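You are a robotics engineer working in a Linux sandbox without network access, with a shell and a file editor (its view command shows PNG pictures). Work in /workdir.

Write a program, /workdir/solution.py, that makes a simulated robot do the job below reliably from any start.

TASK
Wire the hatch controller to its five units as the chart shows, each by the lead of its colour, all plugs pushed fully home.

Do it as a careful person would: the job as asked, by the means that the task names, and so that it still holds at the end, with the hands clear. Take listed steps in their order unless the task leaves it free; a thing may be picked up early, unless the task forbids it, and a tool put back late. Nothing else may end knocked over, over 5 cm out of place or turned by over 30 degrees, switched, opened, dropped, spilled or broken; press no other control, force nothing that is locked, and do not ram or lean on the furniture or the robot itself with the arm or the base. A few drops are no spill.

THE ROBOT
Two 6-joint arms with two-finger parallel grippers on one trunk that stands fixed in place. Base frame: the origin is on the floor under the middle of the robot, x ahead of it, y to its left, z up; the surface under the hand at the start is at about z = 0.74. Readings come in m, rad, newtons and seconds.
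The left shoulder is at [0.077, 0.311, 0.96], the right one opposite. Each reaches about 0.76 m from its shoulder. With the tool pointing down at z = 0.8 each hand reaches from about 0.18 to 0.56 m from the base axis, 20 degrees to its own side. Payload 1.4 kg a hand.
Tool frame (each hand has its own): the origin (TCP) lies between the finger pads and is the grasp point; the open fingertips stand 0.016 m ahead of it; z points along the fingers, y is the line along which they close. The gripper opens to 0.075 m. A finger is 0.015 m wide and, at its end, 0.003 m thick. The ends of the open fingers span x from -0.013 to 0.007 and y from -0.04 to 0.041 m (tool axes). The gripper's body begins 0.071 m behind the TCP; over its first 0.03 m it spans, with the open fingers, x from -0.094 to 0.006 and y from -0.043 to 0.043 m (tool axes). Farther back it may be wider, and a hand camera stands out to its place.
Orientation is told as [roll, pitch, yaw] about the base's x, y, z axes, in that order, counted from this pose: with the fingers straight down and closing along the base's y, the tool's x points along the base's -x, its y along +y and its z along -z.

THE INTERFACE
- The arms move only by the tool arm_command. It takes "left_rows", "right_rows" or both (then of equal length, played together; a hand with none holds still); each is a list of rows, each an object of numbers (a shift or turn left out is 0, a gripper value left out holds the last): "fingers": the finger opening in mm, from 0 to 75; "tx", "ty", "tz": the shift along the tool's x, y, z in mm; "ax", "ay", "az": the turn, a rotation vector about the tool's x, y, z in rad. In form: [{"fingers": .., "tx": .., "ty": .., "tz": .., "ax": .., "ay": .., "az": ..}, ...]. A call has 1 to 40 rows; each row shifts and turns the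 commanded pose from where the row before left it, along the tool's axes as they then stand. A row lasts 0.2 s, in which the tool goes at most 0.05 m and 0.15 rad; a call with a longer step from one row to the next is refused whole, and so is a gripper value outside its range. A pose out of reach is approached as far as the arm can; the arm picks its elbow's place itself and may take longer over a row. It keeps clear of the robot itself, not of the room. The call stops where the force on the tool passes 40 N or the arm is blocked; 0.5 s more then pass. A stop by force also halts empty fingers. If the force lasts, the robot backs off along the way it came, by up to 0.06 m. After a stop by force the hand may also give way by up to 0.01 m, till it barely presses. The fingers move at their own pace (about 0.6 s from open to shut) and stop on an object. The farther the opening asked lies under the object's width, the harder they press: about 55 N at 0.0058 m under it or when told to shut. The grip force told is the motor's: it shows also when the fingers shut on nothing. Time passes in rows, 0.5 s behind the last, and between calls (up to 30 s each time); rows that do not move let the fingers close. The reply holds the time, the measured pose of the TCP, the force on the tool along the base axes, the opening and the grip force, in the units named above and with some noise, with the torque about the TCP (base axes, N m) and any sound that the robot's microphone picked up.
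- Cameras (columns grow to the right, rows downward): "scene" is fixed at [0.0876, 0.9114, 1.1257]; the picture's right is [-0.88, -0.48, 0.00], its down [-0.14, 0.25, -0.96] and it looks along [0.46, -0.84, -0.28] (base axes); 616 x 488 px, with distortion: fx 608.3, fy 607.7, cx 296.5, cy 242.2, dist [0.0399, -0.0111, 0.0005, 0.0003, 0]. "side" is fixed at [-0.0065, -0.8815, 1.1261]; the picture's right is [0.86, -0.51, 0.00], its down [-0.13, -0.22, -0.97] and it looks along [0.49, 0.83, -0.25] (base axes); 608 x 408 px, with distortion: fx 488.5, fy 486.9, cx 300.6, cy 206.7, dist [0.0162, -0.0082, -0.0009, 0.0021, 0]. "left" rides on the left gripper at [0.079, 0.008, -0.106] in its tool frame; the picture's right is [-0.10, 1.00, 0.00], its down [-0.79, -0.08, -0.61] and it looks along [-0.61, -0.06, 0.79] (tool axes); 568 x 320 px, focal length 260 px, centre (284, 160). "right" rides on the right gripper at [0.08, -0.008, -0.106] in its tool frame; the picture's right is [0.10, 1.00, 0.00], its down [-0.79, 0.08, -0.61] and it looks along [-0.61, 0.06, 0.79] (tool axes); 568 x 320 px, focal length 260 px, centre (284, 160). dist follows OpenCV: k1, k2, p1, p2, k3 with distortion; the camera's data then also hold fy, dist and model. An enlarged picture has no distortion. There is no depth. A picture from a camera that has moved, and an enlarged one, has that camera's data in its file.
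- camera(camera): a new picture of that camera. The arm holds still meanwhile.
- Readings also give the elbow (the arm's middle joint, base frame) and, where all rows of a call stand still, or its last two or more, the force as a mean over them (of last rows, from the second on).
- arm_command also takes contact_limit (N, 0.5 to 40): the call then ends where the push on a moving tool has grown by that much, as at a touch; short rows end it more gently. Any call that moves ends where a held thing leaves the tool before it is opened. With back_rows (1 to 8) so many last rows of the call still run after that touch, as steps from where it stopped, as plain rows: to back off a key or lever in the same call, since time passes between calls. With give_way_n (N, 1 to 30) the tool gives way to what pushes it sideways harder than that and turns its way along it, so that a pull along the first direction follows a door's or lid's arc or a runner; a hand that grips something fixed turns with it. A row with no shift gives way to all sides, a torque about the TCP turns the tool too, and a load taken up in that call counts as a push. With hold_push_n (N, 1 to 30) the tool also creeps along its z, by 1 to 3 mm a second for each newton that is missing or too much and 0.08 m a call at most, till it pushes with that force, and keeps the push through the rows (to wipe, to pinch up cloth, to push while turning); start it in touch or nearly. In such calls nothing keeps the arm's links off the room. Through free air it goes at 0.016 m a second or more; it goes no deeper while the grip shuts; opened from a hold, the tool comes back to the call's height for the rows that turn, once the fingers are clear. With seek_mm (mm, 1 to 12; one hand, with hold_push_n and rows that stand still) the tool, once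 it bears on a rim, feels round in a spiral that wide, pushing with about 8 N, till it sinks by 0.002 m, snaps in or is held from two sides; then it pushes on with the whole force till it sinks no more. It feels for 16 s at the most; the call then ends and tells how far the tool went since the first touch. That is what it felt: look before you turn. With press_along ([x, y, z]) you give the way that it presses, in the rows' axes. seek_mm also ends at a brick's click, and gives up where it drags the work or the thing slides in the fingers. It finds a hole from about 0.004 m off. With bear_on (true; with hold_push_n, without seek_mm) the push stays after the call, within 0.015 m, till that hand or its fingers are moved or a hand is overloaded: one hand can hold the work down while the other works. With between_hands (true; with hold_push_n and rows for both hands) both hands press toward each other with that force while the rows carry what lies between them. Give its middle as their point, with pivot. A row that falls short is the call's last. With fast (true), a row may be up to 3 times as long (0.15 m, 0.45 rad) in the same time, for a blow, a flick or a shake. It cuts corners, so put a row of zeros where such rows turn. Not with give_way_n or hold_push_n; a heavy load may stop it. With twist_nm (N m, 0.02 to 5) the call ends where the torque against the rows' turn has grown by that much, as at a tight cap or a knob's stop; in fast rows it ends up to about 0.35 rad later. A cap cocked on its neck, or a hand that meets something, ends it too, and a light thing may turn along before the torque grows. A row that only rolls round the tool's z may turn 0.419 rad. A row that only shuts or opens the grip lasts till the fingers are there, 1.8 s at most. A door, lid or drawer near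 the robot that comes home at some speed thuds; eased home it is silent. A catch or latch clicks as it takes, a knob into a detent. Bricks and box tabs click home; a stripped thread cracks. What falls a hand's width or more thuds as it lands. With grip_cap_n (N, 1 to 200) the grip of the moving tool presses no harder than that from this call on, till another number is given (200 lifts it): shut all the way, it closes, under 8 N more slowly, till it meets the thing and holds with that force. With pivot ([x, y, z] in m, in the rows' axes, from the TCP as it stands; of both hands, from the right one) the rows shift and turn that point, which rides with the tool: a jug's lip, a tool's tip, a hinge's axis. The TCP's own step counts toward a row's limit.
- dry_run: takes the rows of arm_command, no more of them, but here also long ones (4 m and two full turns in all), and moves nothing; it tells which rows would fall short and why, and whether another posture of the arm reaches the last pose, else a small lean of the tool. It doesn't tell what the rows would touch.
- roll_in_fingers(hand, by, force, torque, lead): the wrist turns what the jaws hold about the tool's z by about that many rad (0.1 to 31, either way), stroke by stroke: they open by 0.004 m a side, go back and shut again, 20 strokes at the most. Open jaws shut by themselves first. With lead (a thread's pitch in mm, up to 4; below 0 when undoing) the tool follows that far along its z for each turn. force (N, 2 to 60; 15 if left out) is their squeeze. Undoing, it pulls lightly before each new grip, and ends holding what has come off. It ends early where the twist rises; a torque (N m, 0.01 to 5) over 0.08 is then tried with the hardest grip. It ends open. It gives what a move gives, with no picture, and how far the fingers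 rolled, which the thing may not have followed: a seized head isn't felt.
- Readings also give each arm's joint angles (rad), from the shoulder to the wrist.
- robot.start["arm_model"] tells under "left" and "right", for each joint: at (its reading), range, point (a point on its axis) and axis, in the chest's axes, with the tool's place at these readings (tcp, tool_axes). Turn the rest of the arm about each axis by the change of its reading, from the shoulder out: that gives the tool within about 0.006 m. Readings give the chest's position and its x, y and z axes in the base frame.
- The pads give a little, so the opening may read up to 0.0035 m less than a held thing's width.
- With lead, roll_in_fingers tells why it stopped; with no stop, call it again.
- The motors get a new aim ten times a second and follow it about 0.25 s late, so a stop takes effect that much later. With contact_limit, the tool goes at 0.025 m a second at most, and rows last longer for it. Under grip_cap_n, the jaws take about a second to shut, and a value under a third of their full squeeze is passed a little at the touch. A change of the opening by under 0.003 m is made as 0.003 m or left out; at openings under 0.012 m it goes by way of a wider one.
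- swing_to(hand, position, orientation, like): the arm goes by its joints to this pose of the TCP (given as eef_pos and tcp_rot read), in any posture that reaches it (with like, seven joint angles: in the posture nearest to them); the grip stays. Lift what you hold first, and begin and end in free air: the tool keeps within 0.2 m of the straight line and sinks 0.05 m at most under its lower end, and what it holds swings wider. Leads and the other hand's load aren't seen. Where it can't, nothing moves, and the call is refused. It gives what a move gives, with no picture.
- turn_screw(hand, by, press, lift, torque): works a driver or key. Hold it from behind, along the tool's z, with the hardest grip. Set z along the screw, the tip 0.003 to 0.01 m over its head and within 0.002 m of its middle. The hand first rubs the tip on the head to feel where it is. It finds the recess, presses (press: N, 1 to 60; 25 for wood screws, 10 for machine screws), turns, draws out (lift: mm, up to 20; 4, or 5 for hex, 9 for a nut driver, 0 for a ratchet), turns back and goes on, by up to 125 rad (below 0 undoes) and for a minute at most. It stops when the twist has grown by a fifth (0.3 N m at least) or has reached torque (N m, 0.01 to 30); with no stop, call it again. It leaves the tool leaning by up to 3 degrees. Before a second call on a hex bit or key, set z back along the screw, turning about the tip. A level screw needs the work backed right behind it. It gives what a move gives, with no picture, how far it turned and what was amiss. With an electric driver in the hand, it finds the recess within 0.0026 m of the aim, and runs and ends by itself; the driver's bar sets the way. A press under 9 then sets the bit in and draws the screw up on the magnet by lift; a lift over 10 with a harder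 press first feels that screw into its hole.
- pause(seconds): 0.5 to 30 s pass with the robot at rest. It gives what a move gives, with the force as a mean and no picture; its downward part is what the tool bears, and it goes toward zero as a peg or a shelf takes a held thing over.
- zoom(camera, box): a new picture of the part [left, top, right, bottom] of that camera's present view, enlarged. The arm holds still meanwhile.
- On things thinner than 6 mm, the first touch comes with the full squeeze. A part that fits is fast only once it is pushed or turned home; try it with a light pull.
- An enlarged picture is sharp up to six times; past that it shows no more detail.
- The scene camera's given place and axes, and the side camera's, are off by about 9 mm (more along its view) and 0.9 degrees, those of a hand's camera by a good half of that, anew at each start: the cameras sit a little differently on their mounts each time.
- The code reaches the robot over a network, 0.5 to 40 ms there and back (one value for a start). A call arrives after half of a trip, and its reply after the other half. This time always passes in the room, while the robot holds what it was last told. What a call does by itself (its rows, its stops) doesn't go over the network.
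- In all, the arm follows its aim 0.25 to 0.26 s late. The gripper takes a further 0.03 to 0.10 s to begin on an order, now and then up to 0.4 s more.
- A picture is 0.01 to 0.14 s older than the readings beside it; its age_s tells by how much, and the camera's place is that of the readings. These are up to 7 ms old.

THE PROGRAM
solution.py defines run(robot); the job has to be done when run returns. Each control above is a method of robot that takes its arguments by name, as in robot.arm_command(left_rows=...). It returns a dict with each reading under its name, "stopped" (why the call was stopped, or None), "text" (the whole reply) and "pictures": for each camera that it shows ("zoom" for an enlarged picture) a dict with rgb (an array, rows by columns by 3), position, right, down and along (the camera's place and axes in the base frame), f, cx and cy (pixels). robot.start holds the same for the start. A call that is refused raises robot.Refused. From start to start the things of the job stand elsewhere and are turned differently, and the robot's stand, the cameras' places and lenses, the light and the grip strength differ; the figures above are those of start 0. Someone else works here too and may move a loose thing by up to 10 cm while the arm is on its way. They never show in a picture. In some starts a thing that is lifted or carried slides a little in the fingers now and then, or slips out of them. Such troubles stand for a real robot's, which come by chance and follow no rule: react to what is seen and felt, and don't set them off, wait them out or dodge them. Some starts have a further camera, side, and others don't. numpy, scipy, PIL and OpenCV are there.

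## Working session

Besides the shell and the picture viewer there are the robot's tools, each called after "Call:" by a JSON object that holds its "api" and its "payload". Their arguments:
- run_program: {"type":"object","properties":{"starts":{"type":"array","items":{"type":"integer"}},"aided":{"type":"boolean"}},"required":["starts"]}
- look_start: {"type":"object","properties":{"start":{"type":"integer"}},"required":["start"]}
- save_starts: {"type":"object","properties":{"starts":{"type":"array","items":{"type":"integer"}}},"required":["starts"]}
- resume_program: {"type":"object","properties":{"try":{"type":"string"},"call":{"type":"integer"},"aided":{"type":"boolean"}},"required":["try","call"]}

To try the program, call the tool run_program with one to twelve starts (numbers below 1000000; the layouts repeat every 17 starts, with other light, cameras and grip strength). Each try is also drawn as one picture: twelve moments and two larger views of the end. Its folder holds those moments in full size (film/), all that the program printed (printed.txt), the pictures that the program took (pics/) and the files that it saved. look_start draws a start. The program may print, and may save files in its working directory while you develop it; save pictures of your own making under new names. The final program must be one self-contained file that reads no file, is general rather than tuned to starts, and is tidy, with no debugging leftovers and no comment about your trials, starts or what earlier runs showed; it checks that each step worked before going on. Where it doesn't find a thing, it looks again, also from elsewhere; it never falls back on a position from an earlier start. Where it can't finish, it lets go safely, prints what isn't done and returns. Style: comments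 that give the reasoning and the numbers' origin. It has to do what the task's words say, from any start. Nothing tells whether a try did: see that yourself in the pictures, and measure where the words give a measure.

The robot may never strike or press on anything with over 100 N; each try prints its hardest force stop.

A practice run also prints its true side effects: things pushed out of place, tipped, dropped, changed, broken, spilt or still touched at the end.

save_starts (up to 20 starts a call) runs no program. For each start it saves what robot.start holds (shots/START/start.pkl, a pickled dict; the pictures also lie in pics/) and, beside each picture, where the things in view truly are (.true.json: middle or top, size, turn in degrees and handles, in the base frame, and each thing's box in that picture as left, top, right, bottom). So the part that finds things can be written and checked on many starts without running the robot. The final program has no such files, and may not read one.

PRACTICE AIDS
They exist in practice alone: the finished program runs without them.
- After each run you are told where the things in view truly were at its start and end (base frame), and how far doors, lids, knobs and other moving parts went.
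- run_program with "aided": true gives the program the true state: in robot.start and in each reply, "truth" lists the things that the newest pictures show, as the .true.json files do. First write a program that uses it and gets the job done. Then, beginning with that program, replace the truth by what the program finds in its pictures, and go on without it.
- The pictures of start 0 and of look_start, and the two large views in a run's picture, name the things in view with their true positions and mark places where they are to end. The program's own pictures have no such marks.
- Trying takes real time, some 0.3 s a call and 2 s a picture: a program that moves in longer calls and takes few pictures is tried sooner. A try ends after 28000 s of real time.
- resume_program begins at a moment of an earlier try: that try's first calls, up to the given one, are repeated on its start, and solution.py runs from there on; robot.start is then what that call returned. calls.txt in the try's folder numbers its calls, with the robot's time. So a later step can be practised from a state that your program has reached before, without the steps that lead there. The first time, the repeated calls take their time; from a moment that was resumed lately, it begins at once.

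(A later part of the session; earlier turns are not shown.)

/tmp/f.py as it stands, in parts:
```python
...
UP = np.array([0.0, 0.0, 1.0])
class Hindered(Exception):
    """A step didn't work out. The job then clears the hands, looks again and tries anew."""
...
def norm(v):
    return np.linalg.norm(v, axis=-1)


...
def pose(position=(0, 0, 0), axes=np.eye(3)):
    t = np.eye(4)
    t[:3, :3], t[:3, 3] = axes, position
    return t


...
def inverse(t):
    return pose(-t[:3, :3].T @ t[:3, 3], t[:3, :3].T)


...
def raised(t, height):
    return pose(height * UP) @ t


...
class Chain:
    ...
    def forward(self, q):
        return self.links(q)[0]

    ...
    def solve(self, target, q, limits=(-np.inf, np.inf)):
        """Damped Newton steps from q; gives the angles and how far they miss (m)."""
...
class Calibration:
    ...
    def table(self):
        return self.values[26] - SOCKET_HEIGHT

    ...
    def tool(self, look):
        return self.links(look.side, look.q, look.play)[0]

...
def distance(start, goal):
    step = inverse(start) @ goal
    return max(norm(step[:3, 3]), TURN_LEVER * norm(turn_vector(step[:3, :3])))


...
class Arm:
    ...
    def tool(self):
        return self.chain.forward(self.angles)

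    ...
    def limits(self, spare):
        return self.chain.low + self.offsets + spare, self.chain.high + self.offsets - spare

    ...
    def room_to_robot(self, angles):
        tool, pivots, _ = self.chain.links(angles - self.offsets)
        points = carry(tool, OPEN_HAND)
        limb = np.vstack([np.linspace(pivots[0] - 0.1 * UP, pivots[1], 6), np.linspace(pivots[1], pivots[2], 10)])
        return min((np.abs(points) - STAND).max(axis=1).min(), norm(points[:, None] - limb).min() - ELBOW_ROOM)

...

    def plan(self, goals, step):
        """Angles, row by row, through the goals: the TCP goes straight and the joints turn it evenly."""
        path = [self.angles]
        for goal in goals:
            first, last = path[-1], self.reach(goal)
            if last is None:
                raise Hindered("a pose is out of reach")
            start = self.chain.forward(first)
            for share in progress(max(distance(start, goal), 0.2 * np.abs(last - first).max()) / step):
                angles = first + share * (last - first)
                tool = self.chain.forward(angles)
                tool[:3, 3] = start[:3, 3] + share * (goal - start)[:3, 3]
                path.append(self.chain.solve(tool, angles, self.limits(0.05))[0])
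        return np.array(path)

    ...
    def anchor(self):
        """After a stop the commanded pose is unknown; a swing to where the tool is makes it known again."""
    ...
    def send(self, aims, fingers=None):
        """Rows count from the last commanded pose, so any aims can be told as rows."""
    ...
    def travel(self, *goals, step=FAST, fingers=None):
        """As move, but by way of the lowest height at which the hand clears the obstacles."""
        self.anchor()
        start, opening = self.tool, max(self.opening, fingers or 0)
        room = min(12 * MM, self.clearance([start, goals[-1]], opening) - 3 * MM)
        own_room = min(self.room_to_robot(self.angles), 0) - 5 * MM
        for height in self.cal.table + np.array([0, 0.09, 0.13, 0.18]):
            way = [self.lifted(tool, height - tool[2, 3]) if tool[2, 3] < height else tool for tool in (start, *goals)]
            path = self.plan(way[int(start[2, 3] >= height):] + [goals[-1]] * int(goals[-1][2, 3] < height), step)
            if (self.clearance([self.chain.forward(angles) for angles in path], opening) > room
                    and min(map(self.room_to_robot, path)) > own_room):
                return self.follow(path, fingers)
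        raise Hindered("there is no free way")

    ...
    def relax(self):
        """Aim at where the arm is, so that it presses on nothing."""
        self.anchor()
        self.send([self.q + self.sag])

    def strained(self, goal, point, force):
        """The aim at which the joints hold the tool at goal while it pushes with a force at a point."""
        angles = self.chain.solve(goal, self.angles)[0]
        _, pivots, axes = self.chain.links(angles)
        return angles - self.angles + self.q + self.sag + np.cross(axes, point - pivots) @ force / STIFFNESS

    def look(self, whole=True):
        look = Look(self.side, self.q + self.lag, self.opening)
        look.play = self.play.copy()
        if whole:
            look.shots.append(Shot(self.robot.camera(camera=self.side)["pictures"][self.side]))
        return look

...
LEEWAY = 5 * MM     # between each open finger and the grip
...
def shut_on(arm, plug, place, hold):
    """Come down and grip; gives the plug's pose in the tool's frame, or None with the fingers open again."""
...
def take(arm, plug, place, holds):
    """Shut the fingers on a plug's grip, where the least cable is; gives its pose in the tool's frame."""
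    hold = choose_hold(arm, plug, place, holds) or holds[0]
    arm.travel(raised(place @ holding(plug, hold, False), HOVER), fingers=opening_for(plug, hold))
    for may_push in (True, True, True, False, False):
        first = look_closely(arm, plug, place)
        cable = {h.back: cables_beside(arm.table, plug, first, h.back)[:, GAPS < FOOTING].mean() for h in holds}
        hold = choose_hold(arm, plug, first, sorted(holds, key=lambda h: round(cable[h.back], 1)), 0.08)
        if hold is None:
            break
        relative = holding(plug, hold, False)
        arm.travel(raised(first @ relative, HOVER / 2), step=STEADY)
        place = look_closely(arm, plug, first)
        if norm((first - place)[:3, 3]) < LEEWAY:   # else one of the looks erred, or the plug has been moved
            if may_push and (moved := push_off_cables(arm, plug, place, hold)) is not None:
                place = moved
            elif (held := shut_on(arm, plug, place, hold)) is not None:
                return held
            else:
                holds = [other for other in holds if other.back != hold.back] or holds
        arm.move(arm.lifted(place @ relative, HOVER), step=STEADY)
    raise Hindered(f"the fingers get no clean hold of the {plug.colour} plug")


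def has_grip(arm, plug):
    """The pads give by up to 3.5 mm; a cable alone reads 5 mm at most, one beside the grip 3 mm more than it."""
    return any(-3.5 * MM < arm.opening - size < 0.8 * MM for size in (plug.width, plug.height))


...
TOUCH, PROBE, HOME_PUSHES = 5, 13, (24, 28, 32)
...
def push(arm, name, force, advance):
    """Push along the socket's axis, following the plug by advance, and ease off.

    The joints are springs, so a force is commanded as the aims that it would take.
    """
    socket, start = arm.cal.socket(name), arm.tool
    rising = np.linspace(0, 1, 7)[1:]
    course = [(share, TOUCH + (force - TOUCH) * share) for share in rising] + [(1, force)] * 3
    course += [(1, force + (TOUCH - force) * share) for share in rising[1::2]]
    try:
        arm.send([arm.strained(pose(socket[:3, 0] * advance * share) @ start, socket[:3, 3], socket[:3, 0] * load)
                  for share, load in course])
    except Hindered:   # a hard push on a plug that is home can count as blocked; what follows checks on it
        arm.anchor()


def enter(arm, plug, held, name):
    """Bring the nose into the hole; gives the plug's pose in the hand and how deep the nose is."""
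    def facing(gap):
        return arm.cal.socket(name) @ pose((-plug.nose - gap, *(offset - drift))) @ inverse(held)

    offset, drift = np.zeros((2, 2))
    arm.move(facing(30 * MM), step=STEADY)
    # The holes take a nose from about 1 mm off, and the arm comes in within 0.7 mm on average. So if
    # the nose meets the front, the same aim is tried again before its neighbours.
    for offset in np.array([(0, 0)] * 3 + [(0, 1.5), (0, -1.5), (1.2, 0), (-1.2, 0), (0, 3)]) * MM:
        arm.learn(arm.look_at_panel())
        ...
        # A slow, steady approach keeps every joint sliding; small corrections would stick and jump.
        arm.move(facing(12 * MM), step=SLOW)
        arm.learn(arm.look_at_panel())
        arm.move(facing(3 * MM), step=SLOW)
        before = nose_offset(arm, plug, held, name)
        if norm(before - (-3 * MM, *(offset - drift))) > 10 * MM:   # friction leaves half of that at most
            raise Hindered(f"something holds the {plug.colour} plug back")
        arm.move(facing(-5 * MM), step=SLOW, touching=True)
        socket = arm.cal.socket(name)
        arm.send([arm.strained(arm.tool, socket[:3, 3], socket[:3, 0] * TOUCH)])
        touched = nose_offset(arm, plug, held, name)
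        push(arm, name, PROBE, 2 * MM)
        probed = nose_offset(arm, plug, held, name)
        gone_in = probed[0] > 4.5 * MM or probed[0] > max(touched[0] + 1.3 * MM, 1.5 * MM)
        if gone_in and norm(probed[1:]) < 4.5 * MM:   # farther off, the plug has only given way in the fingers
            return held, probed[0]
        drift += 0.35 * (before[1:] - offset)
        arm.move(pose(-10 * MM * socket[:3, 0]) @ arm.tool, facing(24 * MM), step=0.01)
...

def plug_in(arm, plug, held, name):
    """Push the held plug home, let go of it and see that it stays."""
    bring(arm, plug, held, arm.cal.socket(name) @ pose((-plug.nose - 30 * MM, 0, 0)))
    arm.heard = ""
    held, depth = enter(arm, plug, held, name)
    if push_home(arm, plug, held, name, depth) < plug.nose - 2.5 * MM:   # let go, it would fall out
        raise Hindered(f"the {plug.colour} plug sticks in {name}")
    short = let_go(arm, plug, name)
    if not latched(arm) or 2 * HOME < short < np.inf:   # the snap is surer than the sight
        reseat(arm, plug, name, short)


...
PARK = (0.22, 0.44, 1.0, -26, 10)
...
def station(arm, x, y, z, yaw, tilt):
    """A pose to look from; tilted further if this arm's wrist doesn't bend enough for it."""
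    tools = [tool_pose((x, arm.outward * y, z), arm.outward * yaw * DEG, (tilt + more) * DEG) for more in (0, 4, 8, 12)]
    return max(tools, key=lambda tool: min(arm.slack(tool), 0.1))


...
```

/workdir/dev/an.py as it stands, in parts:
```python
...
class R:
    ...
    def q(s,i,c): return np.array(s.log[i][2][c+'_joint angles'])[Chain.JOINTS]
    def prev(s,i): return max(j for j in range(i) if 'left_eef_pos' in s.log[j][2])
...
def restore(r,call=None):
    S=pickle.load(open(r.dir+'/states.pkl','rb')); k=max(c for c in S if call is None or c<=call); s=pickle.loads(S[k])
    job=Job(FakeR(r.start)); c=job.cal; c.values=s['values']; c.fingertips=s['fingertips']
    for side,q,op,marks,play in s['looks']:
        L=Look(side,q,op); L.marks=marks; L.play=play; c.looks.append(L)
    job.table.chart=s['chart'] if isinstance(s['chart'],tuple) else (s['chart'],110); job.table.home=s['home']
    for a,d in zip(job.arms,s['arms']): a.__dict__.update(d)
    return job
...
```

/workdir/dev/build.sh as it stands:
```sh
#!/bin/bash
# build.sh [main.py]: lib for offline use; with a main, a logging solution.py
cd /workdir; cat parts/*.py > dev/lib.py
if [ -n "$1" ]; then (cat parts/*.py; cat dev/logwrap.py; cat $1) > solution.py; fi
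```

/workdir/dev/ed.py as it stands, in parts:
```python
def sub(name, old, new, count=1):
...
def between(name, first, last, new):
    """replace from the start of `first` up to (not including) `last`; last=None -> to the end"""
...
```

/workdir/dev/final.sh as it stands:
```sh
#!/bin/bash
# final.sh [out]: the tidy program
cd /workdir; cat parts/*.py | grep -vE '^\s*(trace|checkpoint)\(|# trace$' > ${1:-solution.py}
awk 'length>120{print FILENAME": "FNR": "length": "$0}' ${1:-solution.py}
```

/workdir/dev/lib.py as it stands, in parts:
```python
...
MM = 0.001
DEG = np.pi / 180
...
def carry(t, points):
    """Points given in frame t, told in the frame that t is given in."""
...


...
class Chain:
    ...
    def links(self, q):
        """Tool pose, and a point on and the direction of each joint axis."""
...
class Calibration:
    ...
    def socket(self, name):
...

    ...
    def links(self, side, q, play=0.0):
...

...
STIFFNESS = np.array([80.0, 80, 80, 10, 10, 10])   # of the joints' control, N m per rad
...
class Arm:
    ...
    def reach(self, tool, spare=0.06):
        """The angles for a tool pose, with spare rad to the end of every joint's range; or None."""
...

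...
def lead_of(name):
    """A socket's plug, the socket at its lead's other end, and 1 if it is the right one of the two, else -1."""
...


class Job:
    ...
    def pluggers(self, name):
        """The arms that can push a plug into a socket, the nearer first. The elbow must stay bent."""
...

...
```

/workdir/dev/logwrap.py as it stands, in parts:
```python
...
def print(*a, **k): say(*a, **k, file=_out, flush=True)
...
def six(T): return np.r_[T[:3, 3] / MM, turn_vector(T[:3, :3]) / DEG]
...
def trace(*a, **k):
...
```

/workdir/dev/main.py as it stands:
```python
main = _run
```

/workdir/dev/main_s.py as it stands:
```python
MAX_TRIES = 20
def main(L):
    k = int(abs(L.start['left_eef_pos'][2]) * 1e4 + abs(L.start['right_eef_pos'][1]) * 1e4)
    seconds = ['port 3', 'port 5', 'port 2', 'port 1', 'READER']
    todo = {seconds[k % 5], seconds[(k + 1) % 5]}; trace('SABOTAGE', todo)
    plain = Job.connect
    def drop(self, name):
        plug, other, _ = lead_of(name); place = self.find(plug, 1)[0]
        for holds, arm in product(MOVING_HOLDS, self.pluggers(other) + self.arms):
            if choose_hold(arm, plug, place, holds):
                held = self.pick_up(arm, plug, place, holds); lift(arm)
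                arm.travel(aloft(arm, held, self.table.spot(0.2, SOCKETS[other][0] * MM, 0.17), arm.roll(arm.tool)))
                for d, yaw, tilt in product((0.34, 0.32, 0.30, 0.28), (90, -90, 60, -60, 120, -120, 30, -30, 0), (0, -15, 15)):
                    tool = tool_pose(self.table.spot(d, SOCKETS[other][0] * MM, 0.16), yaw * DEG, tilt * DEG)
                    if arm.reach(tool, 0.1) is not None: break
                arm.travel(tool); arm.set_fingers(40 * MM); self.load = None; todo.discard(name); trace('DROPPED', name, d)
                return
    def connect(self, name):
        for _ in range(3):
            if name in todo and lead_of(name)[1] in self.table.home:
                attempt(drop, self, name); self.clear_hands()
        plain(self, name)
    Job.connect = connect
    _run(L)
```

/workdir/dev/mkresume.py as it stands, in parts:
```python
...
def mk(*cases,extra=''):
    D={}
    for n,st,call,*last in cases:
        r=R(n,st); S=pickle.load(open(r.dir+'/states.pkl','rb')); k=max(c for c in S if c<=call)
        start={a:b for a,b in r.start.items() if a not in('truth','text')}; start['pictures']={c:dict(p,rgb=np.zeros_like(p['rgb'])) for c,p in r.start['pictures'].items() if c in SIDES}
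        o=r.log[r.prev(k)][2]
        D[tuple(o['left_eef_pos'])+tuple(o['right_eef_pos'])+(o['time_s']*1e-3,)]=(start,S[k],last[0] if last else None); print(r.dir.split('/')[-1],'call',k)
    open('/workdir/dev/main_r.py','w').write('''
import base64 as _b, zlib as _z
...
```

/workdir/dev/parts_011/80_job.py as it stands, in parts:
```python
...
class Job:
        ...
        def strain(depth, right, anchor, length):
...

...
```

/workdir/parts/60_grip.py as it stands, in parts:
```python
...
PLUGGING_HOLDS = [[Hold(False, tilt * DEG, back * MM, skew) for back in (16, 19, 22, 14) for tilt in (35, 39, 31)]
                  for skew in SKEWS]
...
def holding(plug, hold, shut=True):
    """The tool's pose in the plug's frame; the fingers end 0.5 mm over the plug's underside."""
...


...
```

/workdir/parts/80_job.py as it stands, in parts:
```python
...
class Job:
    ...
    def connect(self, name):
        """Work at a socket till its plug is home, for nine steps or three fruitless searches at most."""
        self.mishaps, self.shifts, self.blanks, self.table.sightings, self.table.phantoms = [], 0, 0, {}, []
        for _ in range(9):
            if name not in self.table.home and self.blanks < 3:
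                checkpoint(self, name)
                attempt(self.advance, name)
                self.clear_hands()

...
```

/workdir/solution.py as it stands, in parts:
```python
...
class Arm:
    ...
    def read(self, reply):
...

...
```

```bash
cd /workdir && python3 - <<'EOF'
import glob,re
# every take that had at least two failed descents
for f in sorted(sum([glob.glob(f'/workdir/runs/{n:03d}_*/out.txt') for n in (23,24,28,30)],[])):
    cur=None; groups=[]
    def flush(end):
        g=[x for x in groups if x]
        if cur and (len(g)>2 or 'clean' in end) and not ('030' in f and ('start138' in f or 'start147' in f or 'start151' in f)): print(f.split('/')[3],cur,'|',' ; '.join(x[-1] for x in g),'|',end)
    for l in open(f):
        if re.search('SHIFT|PLUG |HAUL|FOUND',l):
            flush(''); groups=[]; cur=re.sub(r'-> \(.*?\) \S+','',' '.join(l.split()[:1]+l.split()[3:])) if 'FOUND' not in l else None
        elif ' close ' in l: groups.append([])
        elif ' down ' in l and groups: groups[-1].append(','.join('%.0f'%float(x) for x in l.split('[')[1].split(']')[0].split()))
        elif 'Trying' in l: flush(l[13:].strip()[:24]); cur=None
EOF
grep -n "trace" parts/60_grip.py; dev/py <<'EOF'
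r=R(30,203); job=restore(r)
for name in ('LAMP','MOTOR','port 4'):
    plug=lead_of(name)[0]; arm=job.pluggers(name)[0]; S=job.cal.socket(name); tool=S@holding(plug,PLUGGING_HOLDS[0][0]); q=arm.reach(tool)
    _,p,a=arm.chain.links(q); J=np.vstack([np.cross(a,carry(S,(-0.016,0,0))-p).T,a.T]); K=np.linalg.inv(J@np.diag(1/STIFFNESS)@J.T)
    print(name,'straight 10mm',K@np.r_[-0.01,0,0,0,0,0])
    # no sideways/vertical force, no sinking: free moment
    C=np.linalg.inv(K)
    for fz in (0,0.5,1.0): print('   pull 10N + up',fz*10,(C@np.r_[-10,0,10*fz,0,0,0])/np.r_[[MM]*3,[DEG]*3])
EOF
```

```text
023_start103 770 MOTOR red left (d95 u30 -78°) F35 b16 |  | the fingers get no clean
023_start109 809 port 1 red left (d165 u246 -115°) F35 b16 |  | the fingers get no clean
023_start111 639 red left (d52 u-61 78°)  F10 b14 |  | the fingers get no clean
023_start111 913 port 5 yellow left (d151 u19 -132°) F35 b16 skew12 |  | the fingers get no clean
023_start112 496 port 5 yellow left (d139 u-236 110°) F35 b16 skew-12 |  | the fingers get no clean
023_start112 626 red right (d-129 u322 -167°)  B20 b14 |  | the fingers get no clean
024_start115 649 port 5 yellow right (d160 u-219 113°) F35 b16 |  | the fingers get no clean
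024_start115 675 port 5 yellow left (d175 u-211 -61°) F35 b16 |  | the fingers get no clean
024_start117 654 port 5 yellow right (d57 u87 -23°) F35 b16 | -1,-2,-1 ; -0,-0,-1 ; -1,-1,-1 ; -0,-1,-1 | matmul: Input operand 1 
024_start117 720 port 5 yellow right (d60 u93 -25°) F35 b16 | -0,0,1 ; -2,-2,-1 ; -0,-1,-1 ; -1,-2,-1 | matmul: Input operand 1 
024_start117 820 port 5 yellow right (d63 u91 -19°) F35 b16 | 0,-0,0 ; -2,-1,-1 ; -1,-1,-2 ; 1,1,-1 | 
024_start120 577 yellow left (d-182 u-356 -175°)  B28 b14 skew12 |  | the fingers get no clean
024_start125 684 red right (d122 u227 -95°)  F20 b14 |  | the fingers get no clean
024_start128 742 red right (d126 u234 83°)  F41 b14 |  | the fingers get no clean
024_start129 597 red right (d-130 u322 -167°)  B20 b14 |  | the fingers get no clean
028_start139 873 port 1 red left (d160 u215 -104°) F35 b16 |  | the fingers get no clean
028_start140 589 port 5 yellow right (d124 u-212 104°) F35 b16 | 1,-3,6 ; 4,-3,8 ; -2,0,0 | 
028_start142 271 SENSOR green left (d128 u156 19°) F35 b16 skew-12 | 1,-3,5 ; 0,-6,10 ; 1,-3,6 ; 0,-1,1 | 
028_start146 624 red right (d-130 u321 -167°)  B20 b14 |  | the fingers get no clean
028_start147 470 green right (d226 u120 108°)  F-24 b14 skew-48 | -0,-0,5 ; -1,2,5 | the fingers get no clean
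028_start151 727 port 1 red right (d154 u189 -94°) F35 b16 skew12 |  | the fingers get no clean
030_start140 1704 port 1 red left (d136 u239 -97°) F35 b16 | 3,2,5 ; 2,2,3 ; 1,0,4 ; -1,-1,1 | no loose white plug is t
030_start140 2358 READER blue right (d173 u67 -69°) F35 b16 skew12 |  | the fingers get no clean
030_start141 1052 port 5 yellow left (d113 u-276 106°) F35 b16 skew-12 |  | the fingers get no clean
030_start141 1073 port 5 yellow left (d115 u-277 107°) F35 b16 skew-12 |  | the fingers get no clean
030_start144 1039 port 5 yellow right (d165 u-222 72°) F35 b16 |  | the fingers get no clean
030_start144 1057 port 5 yellow right (d165 u-225 72°) F35 b16 |  | the fingers get no clean
030_start162 266 SENSOR green left (d44 u261 1°) F35 b16 | 1,-4,7 ; 1,-1,4 ; 0,-0,2 | 
66:    trace("close", plug.colour, round(share, 2), count, six(inverse(expected) @ place), view=view, plug=plug, place=place)
91:        trace("down", error @ place[:3, :3] / MM)
106:    trace("gaps", left / MM, right / MM)
128:        trace("DRAWN")
139:        trace("width", (arm.opening - plug.width) / MM)
158:        trace("hold", show(hold), {round(b / MM): round(float(c), 2) for b, c in sorted(cable.items())})
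LAMP straight 10mm [-22.56  -0.5    3.3    0.12  -5.09  -0.01]
   pull 10N + up 0 [-81.42  -1.01 -48.49  -0.29  17.74   0.22]
   pull 10N + up 5.0 [-57.17  -0.25 -28.98  -0.12  12.31   0.22]
   pull 10N + up 10.0 [-32.93   0.52  -9.46   0.05   6.88   0.21]
MOTOR straight 10mm [-21.6    6.96   2.44  -1.59  -5.01  -0.68]
   pull 10N + up 0 [-74.77  12.38 -44.97   3.85  16.21  -2.71]
   pull 10N + up 5.0 [-52.29   5.29 -24.63   2.33  11.09  -2.37]
   pull 10N + up 10.0 [-29.8   -1.8   -4.3    0.81   5.98  -2.03]
port 4 straight 10mm [-21.7  -15.23   0.91   3.54  -5.35   1.4 ]
   pull 10N + up 0 [-67.34 -10.3  -39.44  -4.88  13.85   4.59]
   pull 10N + up 5.0 [-47.62   1.47 -15.6   -2.27   9.18   4.1 ]
   pull 10N + up 10.0 [-27.9   13.24   8.23   0.35   4.51   3.62]
```

```bash
cd /workdir && cat runs/02[348]_*/out.txt runs/029_*/printed.txt | grep "Trying" | cut -c1-80 | sort | uniq -c | sort -rn; cat > /tmp/e.py <<'EOF'
import sys; sys.path.insert(0,'/workdir/dev')
from ed import *
sub('50', '''    def look(self, whole=True):
''', '''    def strain(self, aims):
        """As send, against something that may not give. That can count as blocked; the caller checks on it."""
        try:
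            self.send(aims)
        except Hindered:
            self.anchor()

    def look(self, whole=True):
''')
between('70', '''    try:
        arm.send([arm.strained(pose(socket''', '\n\ndef enter(', '''    arm.strain([arm.strained(pose(socket[:3, 0] * advance * share) @ start, socket[:3, 3], socket[:3, 0] * load)
                for share, load in course])
''')
between('70', '''    socket = arm.cal.socket(name)
    out = pose(''', '\n\ndef plug_in(', '''    socket, start = arm.cal.socket(name), arm.tool
    # As the plug comes free, the arm springs back and down. So it pulls no harder than need be, and a little upward.
    for force in range(6, HOME_PUSHES[0], 3):
        arm.strain([arm.strained(start, socket[:3, 3], force * (0.4 * UP - socket[:3, 0]))] * 3)
        trace("pull", force, six(inverse(socket) @ arm.tool @ held), arm.heard)
        if "pop" in arm.heard:
            arm.table.home.discard(name)
        if (start - arm.tool)[:3, 3] @ socket[:3, 0] > plug.nose + 5 * MM:
            break
    arm.relax()
    if name in arm.table.home or not has_grip(arm, plug):
        raise Hindered(f"the {plug.colour} plug doesn't come out of {name} with the hand")
    return held
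''')
# the felt table
sub('60', '''    for may_push in (True, True, True, False, False):
''', '''    stops = []   # how far over their goal the fingers have come to rest where no cable is seen
    for may_push in (True, True, True, False, False):
''')
sub('60', '''        if norm((first - place)[:3, 3]) < LEEWAY: ''', '''        # Far from the panel, the table can lie 5 mm higher than it is reckoned; two stops on it tell that.
        felt = raised(place, np.clip(min(stops), 0, 6 * MM)) if len(stops) > 1 else place
        if norm((first - place)[:3, 3]) < LEEWAY: ''')
sub('60', "shut_on(arm, plug, place, hold)) is not None", "shut_on(arm, plug, felt, hold)) is not None")
sub('60', '''                holds = [other for other in holds if other.back != hold.back] or holds
''', '''                holds = [other for other in holds if other.back != hold.back] or holds
                if cable[hold.back] < 0.05:
                    stops.append((arm.tool - place @ relative)[2, 3])
''')
# a way round the upper arm
between('50', '    def plan(self, goals, step):', '        path = [self.angles]', '''    def plan(self, goals, step, curved=False):
        """Angles, row by row, through the goals. The TCP goes straight, or else curves round the shoulder."""
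''')
sub('50', '''            start = self.chain.forward(first)
''', '''            start, base = self.chain.forward(first), self.chain.points[0, :2]
            here, there = (complex(*(tool[:2, 3] - base)) for tool in (start, goal))
''')
sub('50', '''                path.append(self.chain.solve(tool, angles, self.limits(0.05))[0])
''', '''                if curved:
                    spiral = here * (there / here) ** share
                    tool[:2, 3] = base + (spiral.real, spiral.imag)
                path.append(self.chain.solve(tool, angles, self.limits(0.05))[0])
''')
sub('50', "        for height in self.cal.table + np.array([0, 0.09, 0.13, 0.18]):\n", "        for curved, height in product((False, True), self.cal.table + np.array([0, 0.09, 0.13, 0.18])):\n")
sub('50', '''            path = self.plan(way[int(start[2, 3] >= height):] + [goals[-1]] * int(goals[-1][2, 3] < height), step)
''', '''            way = way[int(start[2, 3] >= height):] + [goals[-1]] * int(goals[-1][2, 3] < height)
            path = self.plan(way, step, curved)
''')
sub('50', "at which the hand clears the obstacles.", "at which the hand clears the obstacles and the robot.")
EOF
python3 /tmp/e.py; dev/build.sh; dev/final.sh /tmp/f.py; dev/py <<'EOF'
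# offline: the poses from which parking found no way
for st,call in ((203,336),(141,440),(141,1344),(144,442),(144,1368),(147,1128),(162,360),(138,340),(140,253)):
    r=R(30,st); job=restore(r,call); out=[]
    for arm in job.arms:
        arm.q=r.q(r.prev(call),arm.side); arm.opening=0.04; paths=[]; arm.follow=lambda p,*a,**k:paths.append(p); arm.anchor=lambda:None
        if distance(arm.tool,station(arm,*PARK))>0.03:
            try: arm.travel(station(arm,*PARK)); out.append('ok n%d room %.0f'%(len(paths[-1]),min(map(arm.room_to_robot,paths[-1]))/MM))
            except Hindered as e: out.append(str(e)+' %s room0 %.0f'%(arm.tool[:3,3],arm.room_to_robot(arm.angles)/MM))
    print(st,call,out)
EOF
```

```text
     63 Trying anew: a pose is out of reach.
     36 Trying anew: no loose red plug is to be seen.
     12 Trying anew: the fingers get no clean hold of the red plug.
      9 Trying anew: the fingers get no clean hold of the yellow plug.
      3 Trying anew: the yellow plug has slid too far in the fingers.
      2 Trying anew: matmul: Input operand 1 has a mismatch in its core dimension 0, wit
      1 Trying anew: the white plug sticks in LAMP.
      1 Trying anew: the fingers get no clean hold of the green plug.
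203 336 ['ok n20 room -5']
141 440 ['ok n22 room 17']
141 1344 ['ok n20 room 12']
144 442 ['ok n16 room 16']
144 1368 ['there is no free way [0.14 0.19 0.9 ] room0 9']
147 1128 ['ok n15 room 16']
162 360 ['there is no free way [0.18 0.32 0.89] room0 3']
138 340 ['there is no free way [0.16 0.25 0.9 ] room0 2']
140 253 ['ok n17 room -3']
```

```bash
cd /workdir && cat > /tmp/e.py <<'EOF'
import sys; sys.path.insert(0,'/workdir/dev')
from ed import *
sub('50', "spiral = here * (there / here) ** share\n", "spiral = here * (there / here) ** share\n                    spiral *= 1 + 0.08 * np.sin(np.pi * share) / abs(spiral)   # room for the camera to swing through\n")
EOF
python3 /tmp/e.py; dev/build.sh; dev/final.sh /tmp/f.py; dev/py <<'EOF'
for st,call in ((203,336),(141,440),(141,1344),(144,442),(144,1368),(147,1128),(162,360),(138,340),(140,253)):
    r=R(30,st); job=restore(r,call); out=[]
    for arm in job.arms:
        arm.q=r.q(r.prev(call),arm.side); arm.opening=0.04; paths=[]; arm.follow=lambda p,*a,**k:paths.append(p); arm.anchor=lambda:None
        if distance(arm.tool,station(arm,*PARK))>0.03:
            try: arm.travel(station(arm,*PARK)); out.append('ok n%d room %.0f'%(len(paths[-1]),min(map(arm.room_to_robot,paths[-1]))/MM))
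            except Hindered as e: out.append(str(e)+' %s room0 %.0f'%(arm.tool[:3,3],arm.room_to_robot(arm.angles)/MM))
    print(st,call,out)
from mkresume import mk
mk((30,147,430,'port 2'))
EOF
```

```text
203 336 ['ok n17 room 1']
141 440 ['ok n22 room 17']
141 1344 ['ok n20 room 12']
144 442 ['ok n16 room 16']
144 1368 ['ok n12 room 9']
147 1128 ['ok n15 room 16']
162 360 ['ok n17 room 3']
138 340 ['ok n13 room 2']
140 253 ['ok n17 room 1']
030_start147 call 424
```

Call:
{"api": "resume_program", "payload": {"try": "030_start147", "call": 424}}

```text
start 147: the program ran to its end; ended at 461 s after 193 calls; force stops 0; side effects: none; picture: runs/031_start147/film.png
truly, at the start (base frame, m): red lead middle [0.559, -0.415, 0.743]; red plug middle [0.451, -0.402, 0.746], turned 99.0 degrees; red plug middle [0.46, -0.461, 0.746], turned 99.0 degrees; green lead middle [0.15, -0.187, 0.714]; green plug middle [0.249, -0.147, 0.747], turned -86.0 degrees; green plug middle [0.254, -0.208, 0.746], turned -86.0 degrees; white lead middle [0.301, 0.16, 0.743]; white plug middle [0.409, 0.189, 0.746], turned -90.0 degrees; white plug middle [0.405, 0.126, 0.746], turned -93.0 degrees; yellow lead middle [0.719, 0.285, 0.743]; yellow plug middle [0.63, 0.351, 0.747], turned 69.0 degrees; yellow plug middle [0.608, 0.295, 0.747], turned 69.0 degrees; blue lead middle [0.296, -0.033, 0.742]; blue plug middle [0.403, -0.018, 0.745], turned -97.0 degrees; blue plug middle [0.392, -0.076, 0.745], turned -99.0 degrees; wiring chart middle [0.672, -0.093, 0.873], turned -88.0 degrees
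truly, at the end (base frame, m): red lead middle [0.559, -0.415, 0.743]; red plug middle [0.451, -0.402, 0.746], turned 99.0 degrees; red plug middle [0.46, -0.461, 0.746], turned 99.0 degrees; green lead middle [0.33, 0.125, 0.754]; green plug middle [0.442, 0.222, 0.778], turned -90.0 degrees; green plug middle [0.442, 0.038, 0.778], turned -90.0 degrees; white lead middle [0.34, 0.152, 0.753]; white plug middle [0.44, 0.3, 0.778], turned -90.0 degrees; white plug middle [0.44, 0.0, 0.778], turned -90.0 degrees; yellow lead middle [0.719, 0.285, 0.743]; yellow plug middle [0.63, 0.351, 0.747], turned 69.0 degrees; yellow plug middle [0.608, 0.295, 0.747], turned 69.0 degrees; blue lead middle [0.314, -0.043, 0.748]; blue plug middle [0.439, -0.038, 0.778], turned -90.0 degrees; blue plug middle [0.392, -0.076, 0.745], turned -98.0 degrees
EXC
```

```bash
cd /workdir; grep -E "down|NOTE|SHIFT|PLUG|width|Trying|Abort" runs/031_start147/out.txt | cut -c1-110 | head -30; sed -i "s/todo = {seconds\[k % 5\], seconds\[(k + 1) % 5\]}/todo = {['port 1', 'port 5'][k % 2]}/; s/MAX_TRIES = 20/MAX_TRIES = 12/" dev/main_s.py; dev/build.sh dev/main_s.py
```

```text
  12     0 SHIFT green right (d224 u123 106°) -> (d135 u155 80°) 0.254 B-24 b14 skew12 
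  19   316    down [-0.19  1.53  4.74] 
  21   318    down [ 0.6  -1.42  4.63] 
  23   321    down [0.39 1.43 4.4 ] 
  30   326    down [-0.8  -1.67  4.73] 
  32   329    down [1.07 3.25 4.54] 
  34   332    down [ 0.17 -0.92  4.34] 
  41   336    down [0.18 2.48 1.55] 
  43   338    width -1.30 
  65   354 SHIFT green right (d135 u151 78°) -> (d105 u-219 59°) 0.018 F35 b14 
  74   362    down [-1.58  2.05  1.25] 
  76   364    width -1.90 
 100   383 PLUG SENSOR green left (d107 u-214 71°) F35 b16 
 110   392    down [-0.01  0.98 -0.43] 
 112   394    width -1.50 
 152   421 PLUG port 2 green left (d87 u136 -89°) F35 b16 
 162   431    down [-0.76 -0.66  0.79] 
 164   432    width -1.50 
    if last in job.table.home: raise Abort('finished '+last)
<run_path>.Abort: finished port 2
```

```bash
cd /workdir && sed -i 's/self.blanks < 3/self.blanks < 2/; s/nine steps or three fruitless/nine steps or two fruitless/' parts/80_job.py && dev/build.sh dev/main_s.py && python3 -c "import ast;ast.parse(open('/workdir/solution.py').read())"; rm -rf runs/030_*/pics runs/02[34]_*/pics
```

```text
(no output)
```

Call:
{"api": "run_program", "payload": {"starts": [139,142,143,146,149,144], "aided": true}}

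```text
start 139: the program ran to its end; ended at 993 s after 1298 calls; force stops 0; side effects: none; picture: runs/032_start139/film.png
truly, at the start (base frame, m): red lead middle [0.504, -0.538, 0.743]; red plug middle [0.438, -0.451, 0.746], turned 54.0 degrees; red plug middle [0.402, -0.499, 0.746], turned 54.0 degrees; green lead middle [0.28, -0.229, 0.742]; green plug middle [0.361, -0.153, 0.746], turned -62.0 degrees; green plug middle [0.389, -0.206, 0.746], turned -62.0 degrees; white lead middle [0.275, 0.243, 0.743]; white plug middle [0.378, 0.21, 0.746], turned -124.0 degrees; white plug middle [0.345, 0.16, 0.746], turned -124.0 degrees; yellow lead middle [0.625, 0.382, 0.743]; yellow plug middle [0.522, 0.424, 0.747], turned 83.0 degrees; yellow plug middle [0.515, 0.365, 0.747], turned 83.0 degrees; blue lead middle [0.296, 0.043, 0.742]; blue plug middle [0.404, 0.06, 0.745], turned -97.0 degrees; blue plug middle [0.397, 0.0, 0.745], turned -97.0 degrees; wiring chart middle [0.662, -0.053, 0.873], turned -89.0 degrees
truly, at the end (base frame, m): red lead middle [0.337, 0.092, 0.758]; red plug middle [0.44, 0.026, 0.778], turned -90.0 degrees; red plug middle [0.44, 0.1, 0.778], turned -90.0 degrees; green lead middle [0.331, 0.078, 0.754]; green plug middle [0.442, 0.172, 0.778], turned -90.0 degrees; green plug middle [0.442, -0.012, 0.778], turned -90.0 degrees; white lead middle [0.34, 0.097, 0.753]; white plug middle [0.44, 0.25, 0.778], turned -90.0 degrees; white plug middle [0.44, -0.05, 0.778], turned -91.0 degrees; yellow lead middle [0.345, -0.131, 0.758]; yellow plug middle [0.441, -0.23, 0.778], turned -90.0 degrees; yellow plug middle [0.441, -0.126, 0.778], turned -90.0 degrees; blue lead middle [0.332, -0.222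, 0.753]; blue plug middle [0.439, -0.088, 0.778], turned -90.0 degrees; blue plug middle [0.439, -0.345, 0.778], turned -90.0 degrees

start 142: the program ran to its end; ended at 856 s after 1098 calls; force stops 0; side effects: none; picture: runs/032_start142/film.png
truly, at the start (base frame, m): red lead middle [0.707, -0.451, 0.743]; red plug middle [0.612, -0.397, 0.746], turned 76.0 degrees; red plug middle [0.597, -0.455, 0.746], turned 76.0 degrees; green lead middle [0.286, -0.223, 0.742]; green plug middle [0.376, -0.158, 0.746], turned -69.0 degrees; green plug middle [0.397, -0.214, 0.746], turned -69.0 degrees; white lead middle [0.299, 0.284, 0.743]; white plug middle [0.407, 0.301, 0.746], turned -97.0 degrees; white plug middle [0.4, 0.242, 0.746], turned -97.0 degrees; yellow lead middle [0.734, 0.459, 0.743]; yellow plug middle [0.623, 0.467, 0.747], turned 102.0 degrees; yellow plug middle [0.636, 0.408, 0.747], turned 102.0 degrees; blue lead middle [0.314, -0.076, 0.742]; blue plug middle [0.401, -0.039, 0.745], turned -60.0 degrees; blue plug middle [0.431, -0.091, 0.745], turned -60.0 degrees; wiring chart middle [0.723, 0.023, 0.873], turned -87.0 degrees
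truly, at the end (base frame, m): red lead middle [0.396, 0.101, 0.757]; red plug middle [0.49, 0.076, 0.778], turned 90.0 degrees; red plug middle [0.49, 0.15, 0.778], turned -90.0 degrees; green lead middle [0.38, 0.121, 0.753]; green plug middle [0.492, 0.222, 0.778], turned -90.0 degrees; green plug middle [0.492, 0.038, 0.778], turned -90.0 degrees; white lead middle [0.387, 0.142, 0.752]; white plug middle [0.49, 0.3, 0.778], turned -89.0 degrees; white plug middle [0.49, 0.0, 0.778], turned -91.0 degrees; yellow lead middle [0.381, -0.105, 0.759]; yellow plug middle [0.491, -0.18, 0.778], turned -91.0 degrees; yellow plug middle [0.491, -0.076, 0.778], turned -91.0 degrees; blue lead middle [0.408, -0.115, 0.763]; blue plug middle [0.489, -0.038, 0.778], turned -90.0 degrees; blue plug middle [0.489, -0.295, 0.778], turned -91.0 degrees

start 143: the program ran to its end; ended at 1093 s after 1414 calls; force stops 0; side effects: none; picture: runs/032_start143/film.png
truly, at the start (base frame, m): red lead middle [0.708, -0.474, 0.743]; red plug middle [0.632, -0.395, 0.746], turned 60.0 degrees; red plug middle [0.602, -0.447, 0.746], turned 60.0 degrees; green lead middle [0.294, -0.176, 0.742]; green plug middle [0.396, -0.129, 0.746], turned -81.0 degrees; green plug middle [0.405, -0.188, 0.746], turned -81.0 degrees; white lead middle [0.278, 0.303, 0.743]; white plug middle [0.385, 0.321, 0.746], turned -96.0 degrees; white plug middle [0.379, 0.261, 0.746], turned -96.0 degrees; yellow lead middle [0.747, 0.363, 0.743]; yellow plug middle [0.664, 0.353, 0.747], turned 85.0 degrees; yellow plug middle [0.659, 0.293, 0.747], turned 85.0 degrees; blue lead middle [0.264, 0.017, 0.742]; blue plug middle [0.372, 0.008, 0.745], turned -111.0 degrees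; blue plug middle [0.351, -0.049, 0.745], turned -111.0 degrees; wiring chart middle [0.664, 0.028, 0.873], turned -94.0 degrees
truly, at the end (base frame, m): red lead middle [0.338, 0.121, 0.757]; red plug middle [0.44, 0.076, 0.778], turned 90.0 degrees; red plug middle [0.44, 0.15, 0.778], turned -90.0 degrees; green lead middle [0.33, 0.127, 0.754]; green plug middle [0.442, 0.222, 0.778], turned -90.0 degrees; green plug middle [0.442, 0.038, 0.778], turned -90.0 degrees; white lead middle [0.339, 0.152, 0.753]; white plug middle [0.44, 0.3, 0.778], turned -89.0 degrees; white plug middle [0.44, 0.0, 0.778], turned -90.0 degrees; yellow lead middle [0.332, -0.149, 0.754]; yellow plug middle [0.441, -0.18, 0.778], turned -90.0 degrees; yellow plug middle [0.441, -0.076, 0.778], turned -90.0 degrees; blue lead middle [0.337, -0.169, 0.753]; blue plug middle [0.439, -0.038, 0.778], turned -90.0 degrees; blue plug middle [0.439, -0.295, 0.778], turned -90.0 degrees

start 146: the program ran to its end; ended at 1064 s after 1305 calls; force stops 0; side effects: none; picture: runs/032_start146/film.png
truly, at the start (base frame, m): red lead middle [0.688, -0.248, 0.743]; red plug middle [0.574, -0.211, 0.746], turned 102.0 degrees; red plug middle [0.586, -0.269, 0.746], turned 101.0 degrees; green lead middle [0.27, -0.187, 0.742]; green plug middle [0.381, -0.179, 0.746], turned -102.0 degrees; green plug middle [0.369, -0.237, 0.746], turned -102.0 degrees; white lead middle [0.295, 0.379, 0.743]; white plug middle [0.401, 0.353, 0.746], turned -120.0 degrees; white plug middle [0.372, 0.301, 0.746], turned -120.0 degrees; yellow lead middle [0.619, 0.459, 0.743]; yellow plug middle [0.51, 0.479, 0.747], turned 95.0 degrees; yellow plug middle [0.515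, 0.419, 0.747], turned 95.0 degrees; blue lead middle [0.297, 0.008, 0.742]; blue plug middle [0.403, -0.013, 0.745], turned -117.0 degrees; blue plug middle [0.376, -0.066, 0.745], turned -117.0 degrees; wiring chart middle [0.666, 0.048, 0.873], turned -90.0 degrees
truly, at the end (base frame, m): red lead middle [0.325, 0.169, 0.756]; red plug middle [0.44, 0.126, 0.778], turned -90.0 degrees; red plug middle [0.44, 0.2, 0.778], turned -90.0 degrees; green lead middle [0.33, 0.181, 0.754]; green plug middle [0.442, 0.272, 0.778], turned -90.0 degrees; green plug middle [0.442, 0.088, 0.778], turned -90.0 degrees; white lead middle [0.339, 0.202, 0.753]; white plug middle [0.44, 0.35, 0.778], turned -90.0 degrees; white plug middle [0.44, 0.05, 0.778], turned -91.0 degrees; yellow lead middle [0.341, -0.089, 0.764]; yellow plug middle [0.441, -0.13, 0.778], turned -90.0 degrees; yellow plug middle [0.441, -0.026, 0.778], turned 90.0 degrees; blue lead middle [0.335, -0.117, 0.753]; blue plug middle [0.439, 0.012, 0.778], turned -90.0 degrees; blue plug middle [0.439, -0.245, 0.778], turned -90.0 degrees

start 149: the program ran to its end; ended at 877 s after 1157 calls; force stops 0; side effects: none; picture: runs/032_start149/film.png
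truly, at the start (base frame, m): red lead middle [0.685, -0.455, 0.743]; red plug middle [0.588, -0.405, 0.746], turned 79.0 degrees; red plug middle [0.576, -0.464, 0.746], turned 79.0 degrees; green lead middle [0.256, -0.265, 0.739]; green plug middle [0.347, -0.202, 0.746], turned -71.0 degrees; green plug middle [0.367, -0.257, 0.746], turned -71.0 degrees; white lead middle [0.294, 0.267, 0.743]; white plug middle [0.403, 0.253, 0.746], turned -113.0 degrees; white plug middle [0.379, 0.198, 0.746], turned -113.0 degrees; yellow lead middle [0.702, 0.438, 0.743]; yellow plug middle [0.593, 0.416, 0.747], turned 117.0 degrees; yellow plug middle [0.62, 0.363, 0.747], turned 117.0 degrees; blue lead middle [0.348, 0.038, 0.742]; blue plug middle [0.436, 0.102, 0.745], turned -70.0 degrees; blue plug middle [0.457, 0.046, 0.745], turned -70.0 degrees
truly, at the end (base frame, m): red lead middle [0.382, 0.107, 0.757]; red plug middle [0.49, 0.076, 0.778], turned -90.0 degrees; red plug middle [0.49, 0.15, 0.778], turned -90.0 degrees; green lead middle [0.382, 0.124, 0.754]; green plug middle [0.492, 0.222, 0.778], turned -90.0 degrees; green plug middle [0.492, 0.038, 0.778], turned -90.0 degrees; white lead middle [0.389, 0.147, 0.753]; white plug middle [0.49, 0.3, 0.778], turned -89.0 degrees; white plug middle [0.49, 0.0, 0.778], turned -90.0 degrees; yellow lead middle [0.376, -0.126, 0.753]; yellow plug middle [0.491, -0.18, 0.778], turned -90.0 degrees; yellow plug middle [0.491, -0.076, 0.777], turned -90.0 degrees; blue lead middle [0.385, -0.163, 0.753]; blue plug middle [0.489, -0.038, 0.778], turned -90.0 degrees; blue plug middle [0.489, -0.295, 0.778], turned -90.0 degrees

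start 144: the program ran to its end; ended at 934 s after 1228 calls; force stops 0; side effects: none; picture: runs/032_start144/film.png
truly, at the start (base frame, m): red lead middle [0.734, -0.316, 0.743]; red plug middle [0.625, -0.319, 0.746], turned 108.0 degrees; red plug middle [0.643, -0.376, 0.746], turned 108.0 degrees; green lead middle [0.221, -0.184, 0.741]; green plug middle [0.329, -0.16, 0.746], turned -93.0 degrees; green plug middle [0.326, -0.219, 0.746], turned -93.0 degrees; white lead middle [0.289, 0.19, 0.743]; white plug middle [0.375, 0.19, 0.746], turned -73.0 degrees; white plug middle [0.392, 0.133, 0.746], turned -73.0 degrees; yellow lead middle [0.53, 0.457, 0.743]; yellow plug middle [0.442, 0.49, 0.747], turned 55.0 degrees; yellow plug middle [0.407, 0.441, 0.747], turned 55.0 degrees; blue lead middle [0.233, 0.033, 0.742]; blue plug middle [0.339, 0.057, 0.745], turned -93.0 degrees; blue plug middle [0.336, -0.002, 0.745], turned -93.0 degrees; wiring chart middle [0.642, 0.082, 0.873], turned -90.0 degrees
truly, at the end (base frame, m): red lead middle [0.331, 0.158, 0.757]; red plug middle [0.44, 0.126, 0.778], turned -90.0 degrees; red plug middle [0.44, 0.2, 0.778], turned -90.0 degrees; green lead middle [0.33, 0.18, 0.754]; green plug middle [0.442, 0.272, 0.778], turned -90.0 degrees; green plug middle [0.442, 0.088, 0.778], turned -90.0 degrees; white lead middle [0.338, 0.209, 0.753]; white plug middle [0.44, 0.35, 0.778], turned -90.0 degrees; white plug middle [0.44, 0.05, 0.778], turned -90.0 degrees; yellow lead middle [0.328, -0.056, 0.765]; yellow plug middle [0.441, -0.13, 0.778], turned -90.0 degrees; yellow plug middle [0.441, -0.026, 0.778], turned 90.0 degrees; blue lead middle [0.336, -0.115, 0.752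]; blue plug middle [0.439, 0.012, 0.778], turned -90.0 degrees; blue plug middle [0.439, -0.245, 0.778], turned -90.0 degrees
```

```bash
cd /workdir; dev/final.sh; for s in 139 142 143 146 149 144; do echo "== $s snaps $(grep -c 'push .*snap' runs/032_start$s/out.txt)"; grep -E "DROPPED|HAUL|Trying|PUTBACK|Done|Not done|Abort|pull|NOSNAP|RESEAT|NOTE" runs/032_start$s/out.txt | grep -v "was blocked" | awk '/pull/{p=$0; next} {if(p)print p; p=""; print}' | sed 's/Trying anew: /  ! /' | cut -c1-110 | uniq -c | sed 's/^ *1 //; s/^ *//' ; done; grep -E "enter port 5|seated port 5" -A1 runs/032_start146/out.txt | cut -c1-140 | head -6
```

```text
== 139 snaps 11
541   375 NOSNAP 24 -1.49  
544   379 NOSNAP 28 -1.45  
549   383 NOSNAP 32 -1.48  
555   386 RESEAT port 2 7.52 
569   402 NOSNAP 24 -4.71  
! the fingers get no clean hold of the red plug.
965   739 DROPPED port 1 0.34 
2   ! no loose red plug is to be seen.
1179   880 HAUL MOTOR left 
1190   893    pull 15 [-7.25 -1.67 -1.09  0.35  1.45 -0.97]  
1191   894 NOTE ['heard: pop'] 
1191   894    pull 18 [-83.92  14.61 -30.38   5.03  16.7   -4.45] pop 
Done: all ten plugs are seen to be home.
== 142 snaps 11
716   569 DROPPED port 1 0.34 
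2   ! no loose red plug is to be seen.
941   714 HAUL MOTOR left 
951   725    pull 12 [-5.23 -3.52 -1.32 -0.08  1.04 -0.67]  
952   726 NOTE ['heard: pop'] 
952   726    pull 15 [-74.41  11.85 -25.59   3.08  15.4   -2.13] pop 
Done: all ten plugs are seen to be home.
== 143 snaps 11
877   689 DROPPED port 1 0.34 
2   ! no loose red plug is to be seen.
1093   836 HAUL MOTOR left 
1104   849    pull 15 [-6.79 -0.75 -1.92  0.16  1.28 -0.58]  
1105   850 NOTE ['heard: pop'] 
1105   850    pull 18 [-83.51  13.37 -30.8    4.    16.44  -3.3 ] pop 
! the red plug isn't where it seemed to be.
! no loose red plug is to be seen.
! the red plug isn't where it seemed to be.
Done: all ten plugs are seen to be home.
== 146 snaps 11
332   236 NOSNAP 24 -3.35  
337   240 NOSNAP 28 -2.95  
518   404 NOTE ['left hand out of reach, approached as far as the arm can: row 23 (row 23: the arm would meet
! the arm fell short.
520   405 PUTBACK (d333 u179 -83°) -> (d105 u110 -80°) 0.00 
559   446 DROPPED port 5 0.34 
2   ! no loose yellow plug is to be seen.
777   592 HAUL SCREEN right 
788   604    pull 15 [-8.23  3.96 -1.96 -0.14  1.6   1.06]  
789   606 NOTE ['heard: pop'] 
789   606    pull 18 [-83.35 -15.81 -29.45  -4.38  16.21   3.77] pop 
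! the yellow plug lies on its side and has to be tipped over.
843   666 PUTBACK (d150 u16 157°) -> (d165 u20 50°) 0.83 
! the fingers get no clean hold of the red plug.
1210   981 RESEAT LAMP 1.59 
1223   994 NOSNAP 24 -2.17  
1228   998 NOSNAP 28 -2.22  
1233  1003 NOSNAP 32 -2.31  
1242  1010 RESEAT SENSOR 1.44 
1255  1023 NOSNAP 24 -1.47  
1260  1027 NOSNAP 28 -1.69  
1265  1032 NOSNAP 32 -1.73  
Done: all ten plugs are seen to be home.
== 149 snaps 11
670   484 DROPPED port 5 0.34 
2   ! no loose yellow plug is to be seen.
890   625 HAUL SCREEN right 
900   636    pull 12 [-5.    3.64 -1.92  0.07  1.44  0.82]  
901   637 NOTE ['heard: pop'] 
901   637    pull 15 [-76.99 -14.07 -28.67  -2.94  16.29   1.55] pop 
Done: all ten plugs are seen to be home.
== 144 snaps 11
639   465 DROPPED port 5 0.34 
2   ! no loose yellow plug is to be seen.
857   606 HAUL SCREEN right 
870   621    pull 15 [-8.74  3.89 -2.01  0.07  1.79  1.22]  
871   622 NOTE ['heard: pop'] 
871   622    pull 18 [-83.29 -14.69 -29.86  -4.26  16.47   4.07] pop 
! a pose is out of reach.
! the fingers get no clean hold of the red plug.
Done: all ten plugs are seen to be home.
 895   714    enter port 5 [0. 0.] [-4.99 -0.2  -0.03] [3.13 0.28 0.11] [ 8.33 -0.18  0.03]  
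 896   717    push 24 0.00 snap 
 902   721    seated port 5 [ 0.58 -0.08 -0.35  0.76 -0.01 -0.37] 1.00 126 #80
 915   726 LOOKOUT left (0.45, 0.42, 0.95, -12, 5) 
--
1174   954    seated port 5 [-2.02 -1.07 -0.77  0.52  0.53  0.32] 1.00 159 #117
```

```bash
cd /workdir && dev/final.sh; grep -n "trace\|checkpoint\|six(\|where(self\|show(\|open(\|pickle\|imwrite\|truth" solution.py; python3 -B -c "
import importlib.util
sp=importlib.util.spec_from_file_location('s','solution.py'); m=importlib.util.module_from_spec(sp); sp.loader.exec_module(m); print('ok')
"; cp -r parts dev/parts_033; cp solution.py dev/final_033.py; rm -rf runs/032_*/pics; sed -n '/^def take(/,/^def has_grip/p' solution.py
```

```text
ok
def take(arm, plug, place, holds):
    """Shut the fingers on a plug's grip, where the least cable is; gives its pose in the tool's frame."""
    hold = choose_hold(arm, plug, place, holds) or holds[0]
    arm.travel(raised(place @ holding(plug, hold, False), HOVER), fingers=opening_for(plug, hold))
    stops = []   # how far over their goal the fingers have come to rest where no cable is seen
    for may_push in (True, True, True, False, False):
        first = look_closely(arm, plug, place)
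        cable = {h.back: cables_beside(arm.table, plug, first, h.back)[:, GAPS < FOOTING].mean() for h in holds}
        hold = choose_hold(arm, plug, first, sorted(holds, key=lambda h: round(cable[h.back], 1)), 0.08)
        if hold is None:
            break
        relative = holding(plug, hold, False)
        arm.travel(raised(first @ relative, HOVER / 2), step=STEADY)
        place = look_closely(arm, plug, first)
        # Far from the panel, the table can lie 5 mm higher than it is reckoned; two stops on it tell that.
        felt = raised(place, np.clip(min(stops), 0, 6 * MM)) if len(stops) > 1 else place
        if norm((first - place)[:3, 3]) < LEEWAY:   # else one of the looks erred, or the plug has been moved
            if may_push and (moved := push_off_cables(arm, plug, place, hold)) is not None:
                place = moved
            elif (held := shut_on(arm, plug, felt, hold)) is not None:
                return held
            else:
                holds = [other for other in holds if other.back != hold.back] or holds
                if cable[hold.back] < 0.05:
                    stops.append((arm.tool - place @ relative)[2, 3])
        arm.move(arm.lifted(place @ relative, HOVER), step=STEADY)
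    raise Hindered(f"the fingers get no clean hold of the {plug.colour} plug")


def has_grip(arm, plug):
```

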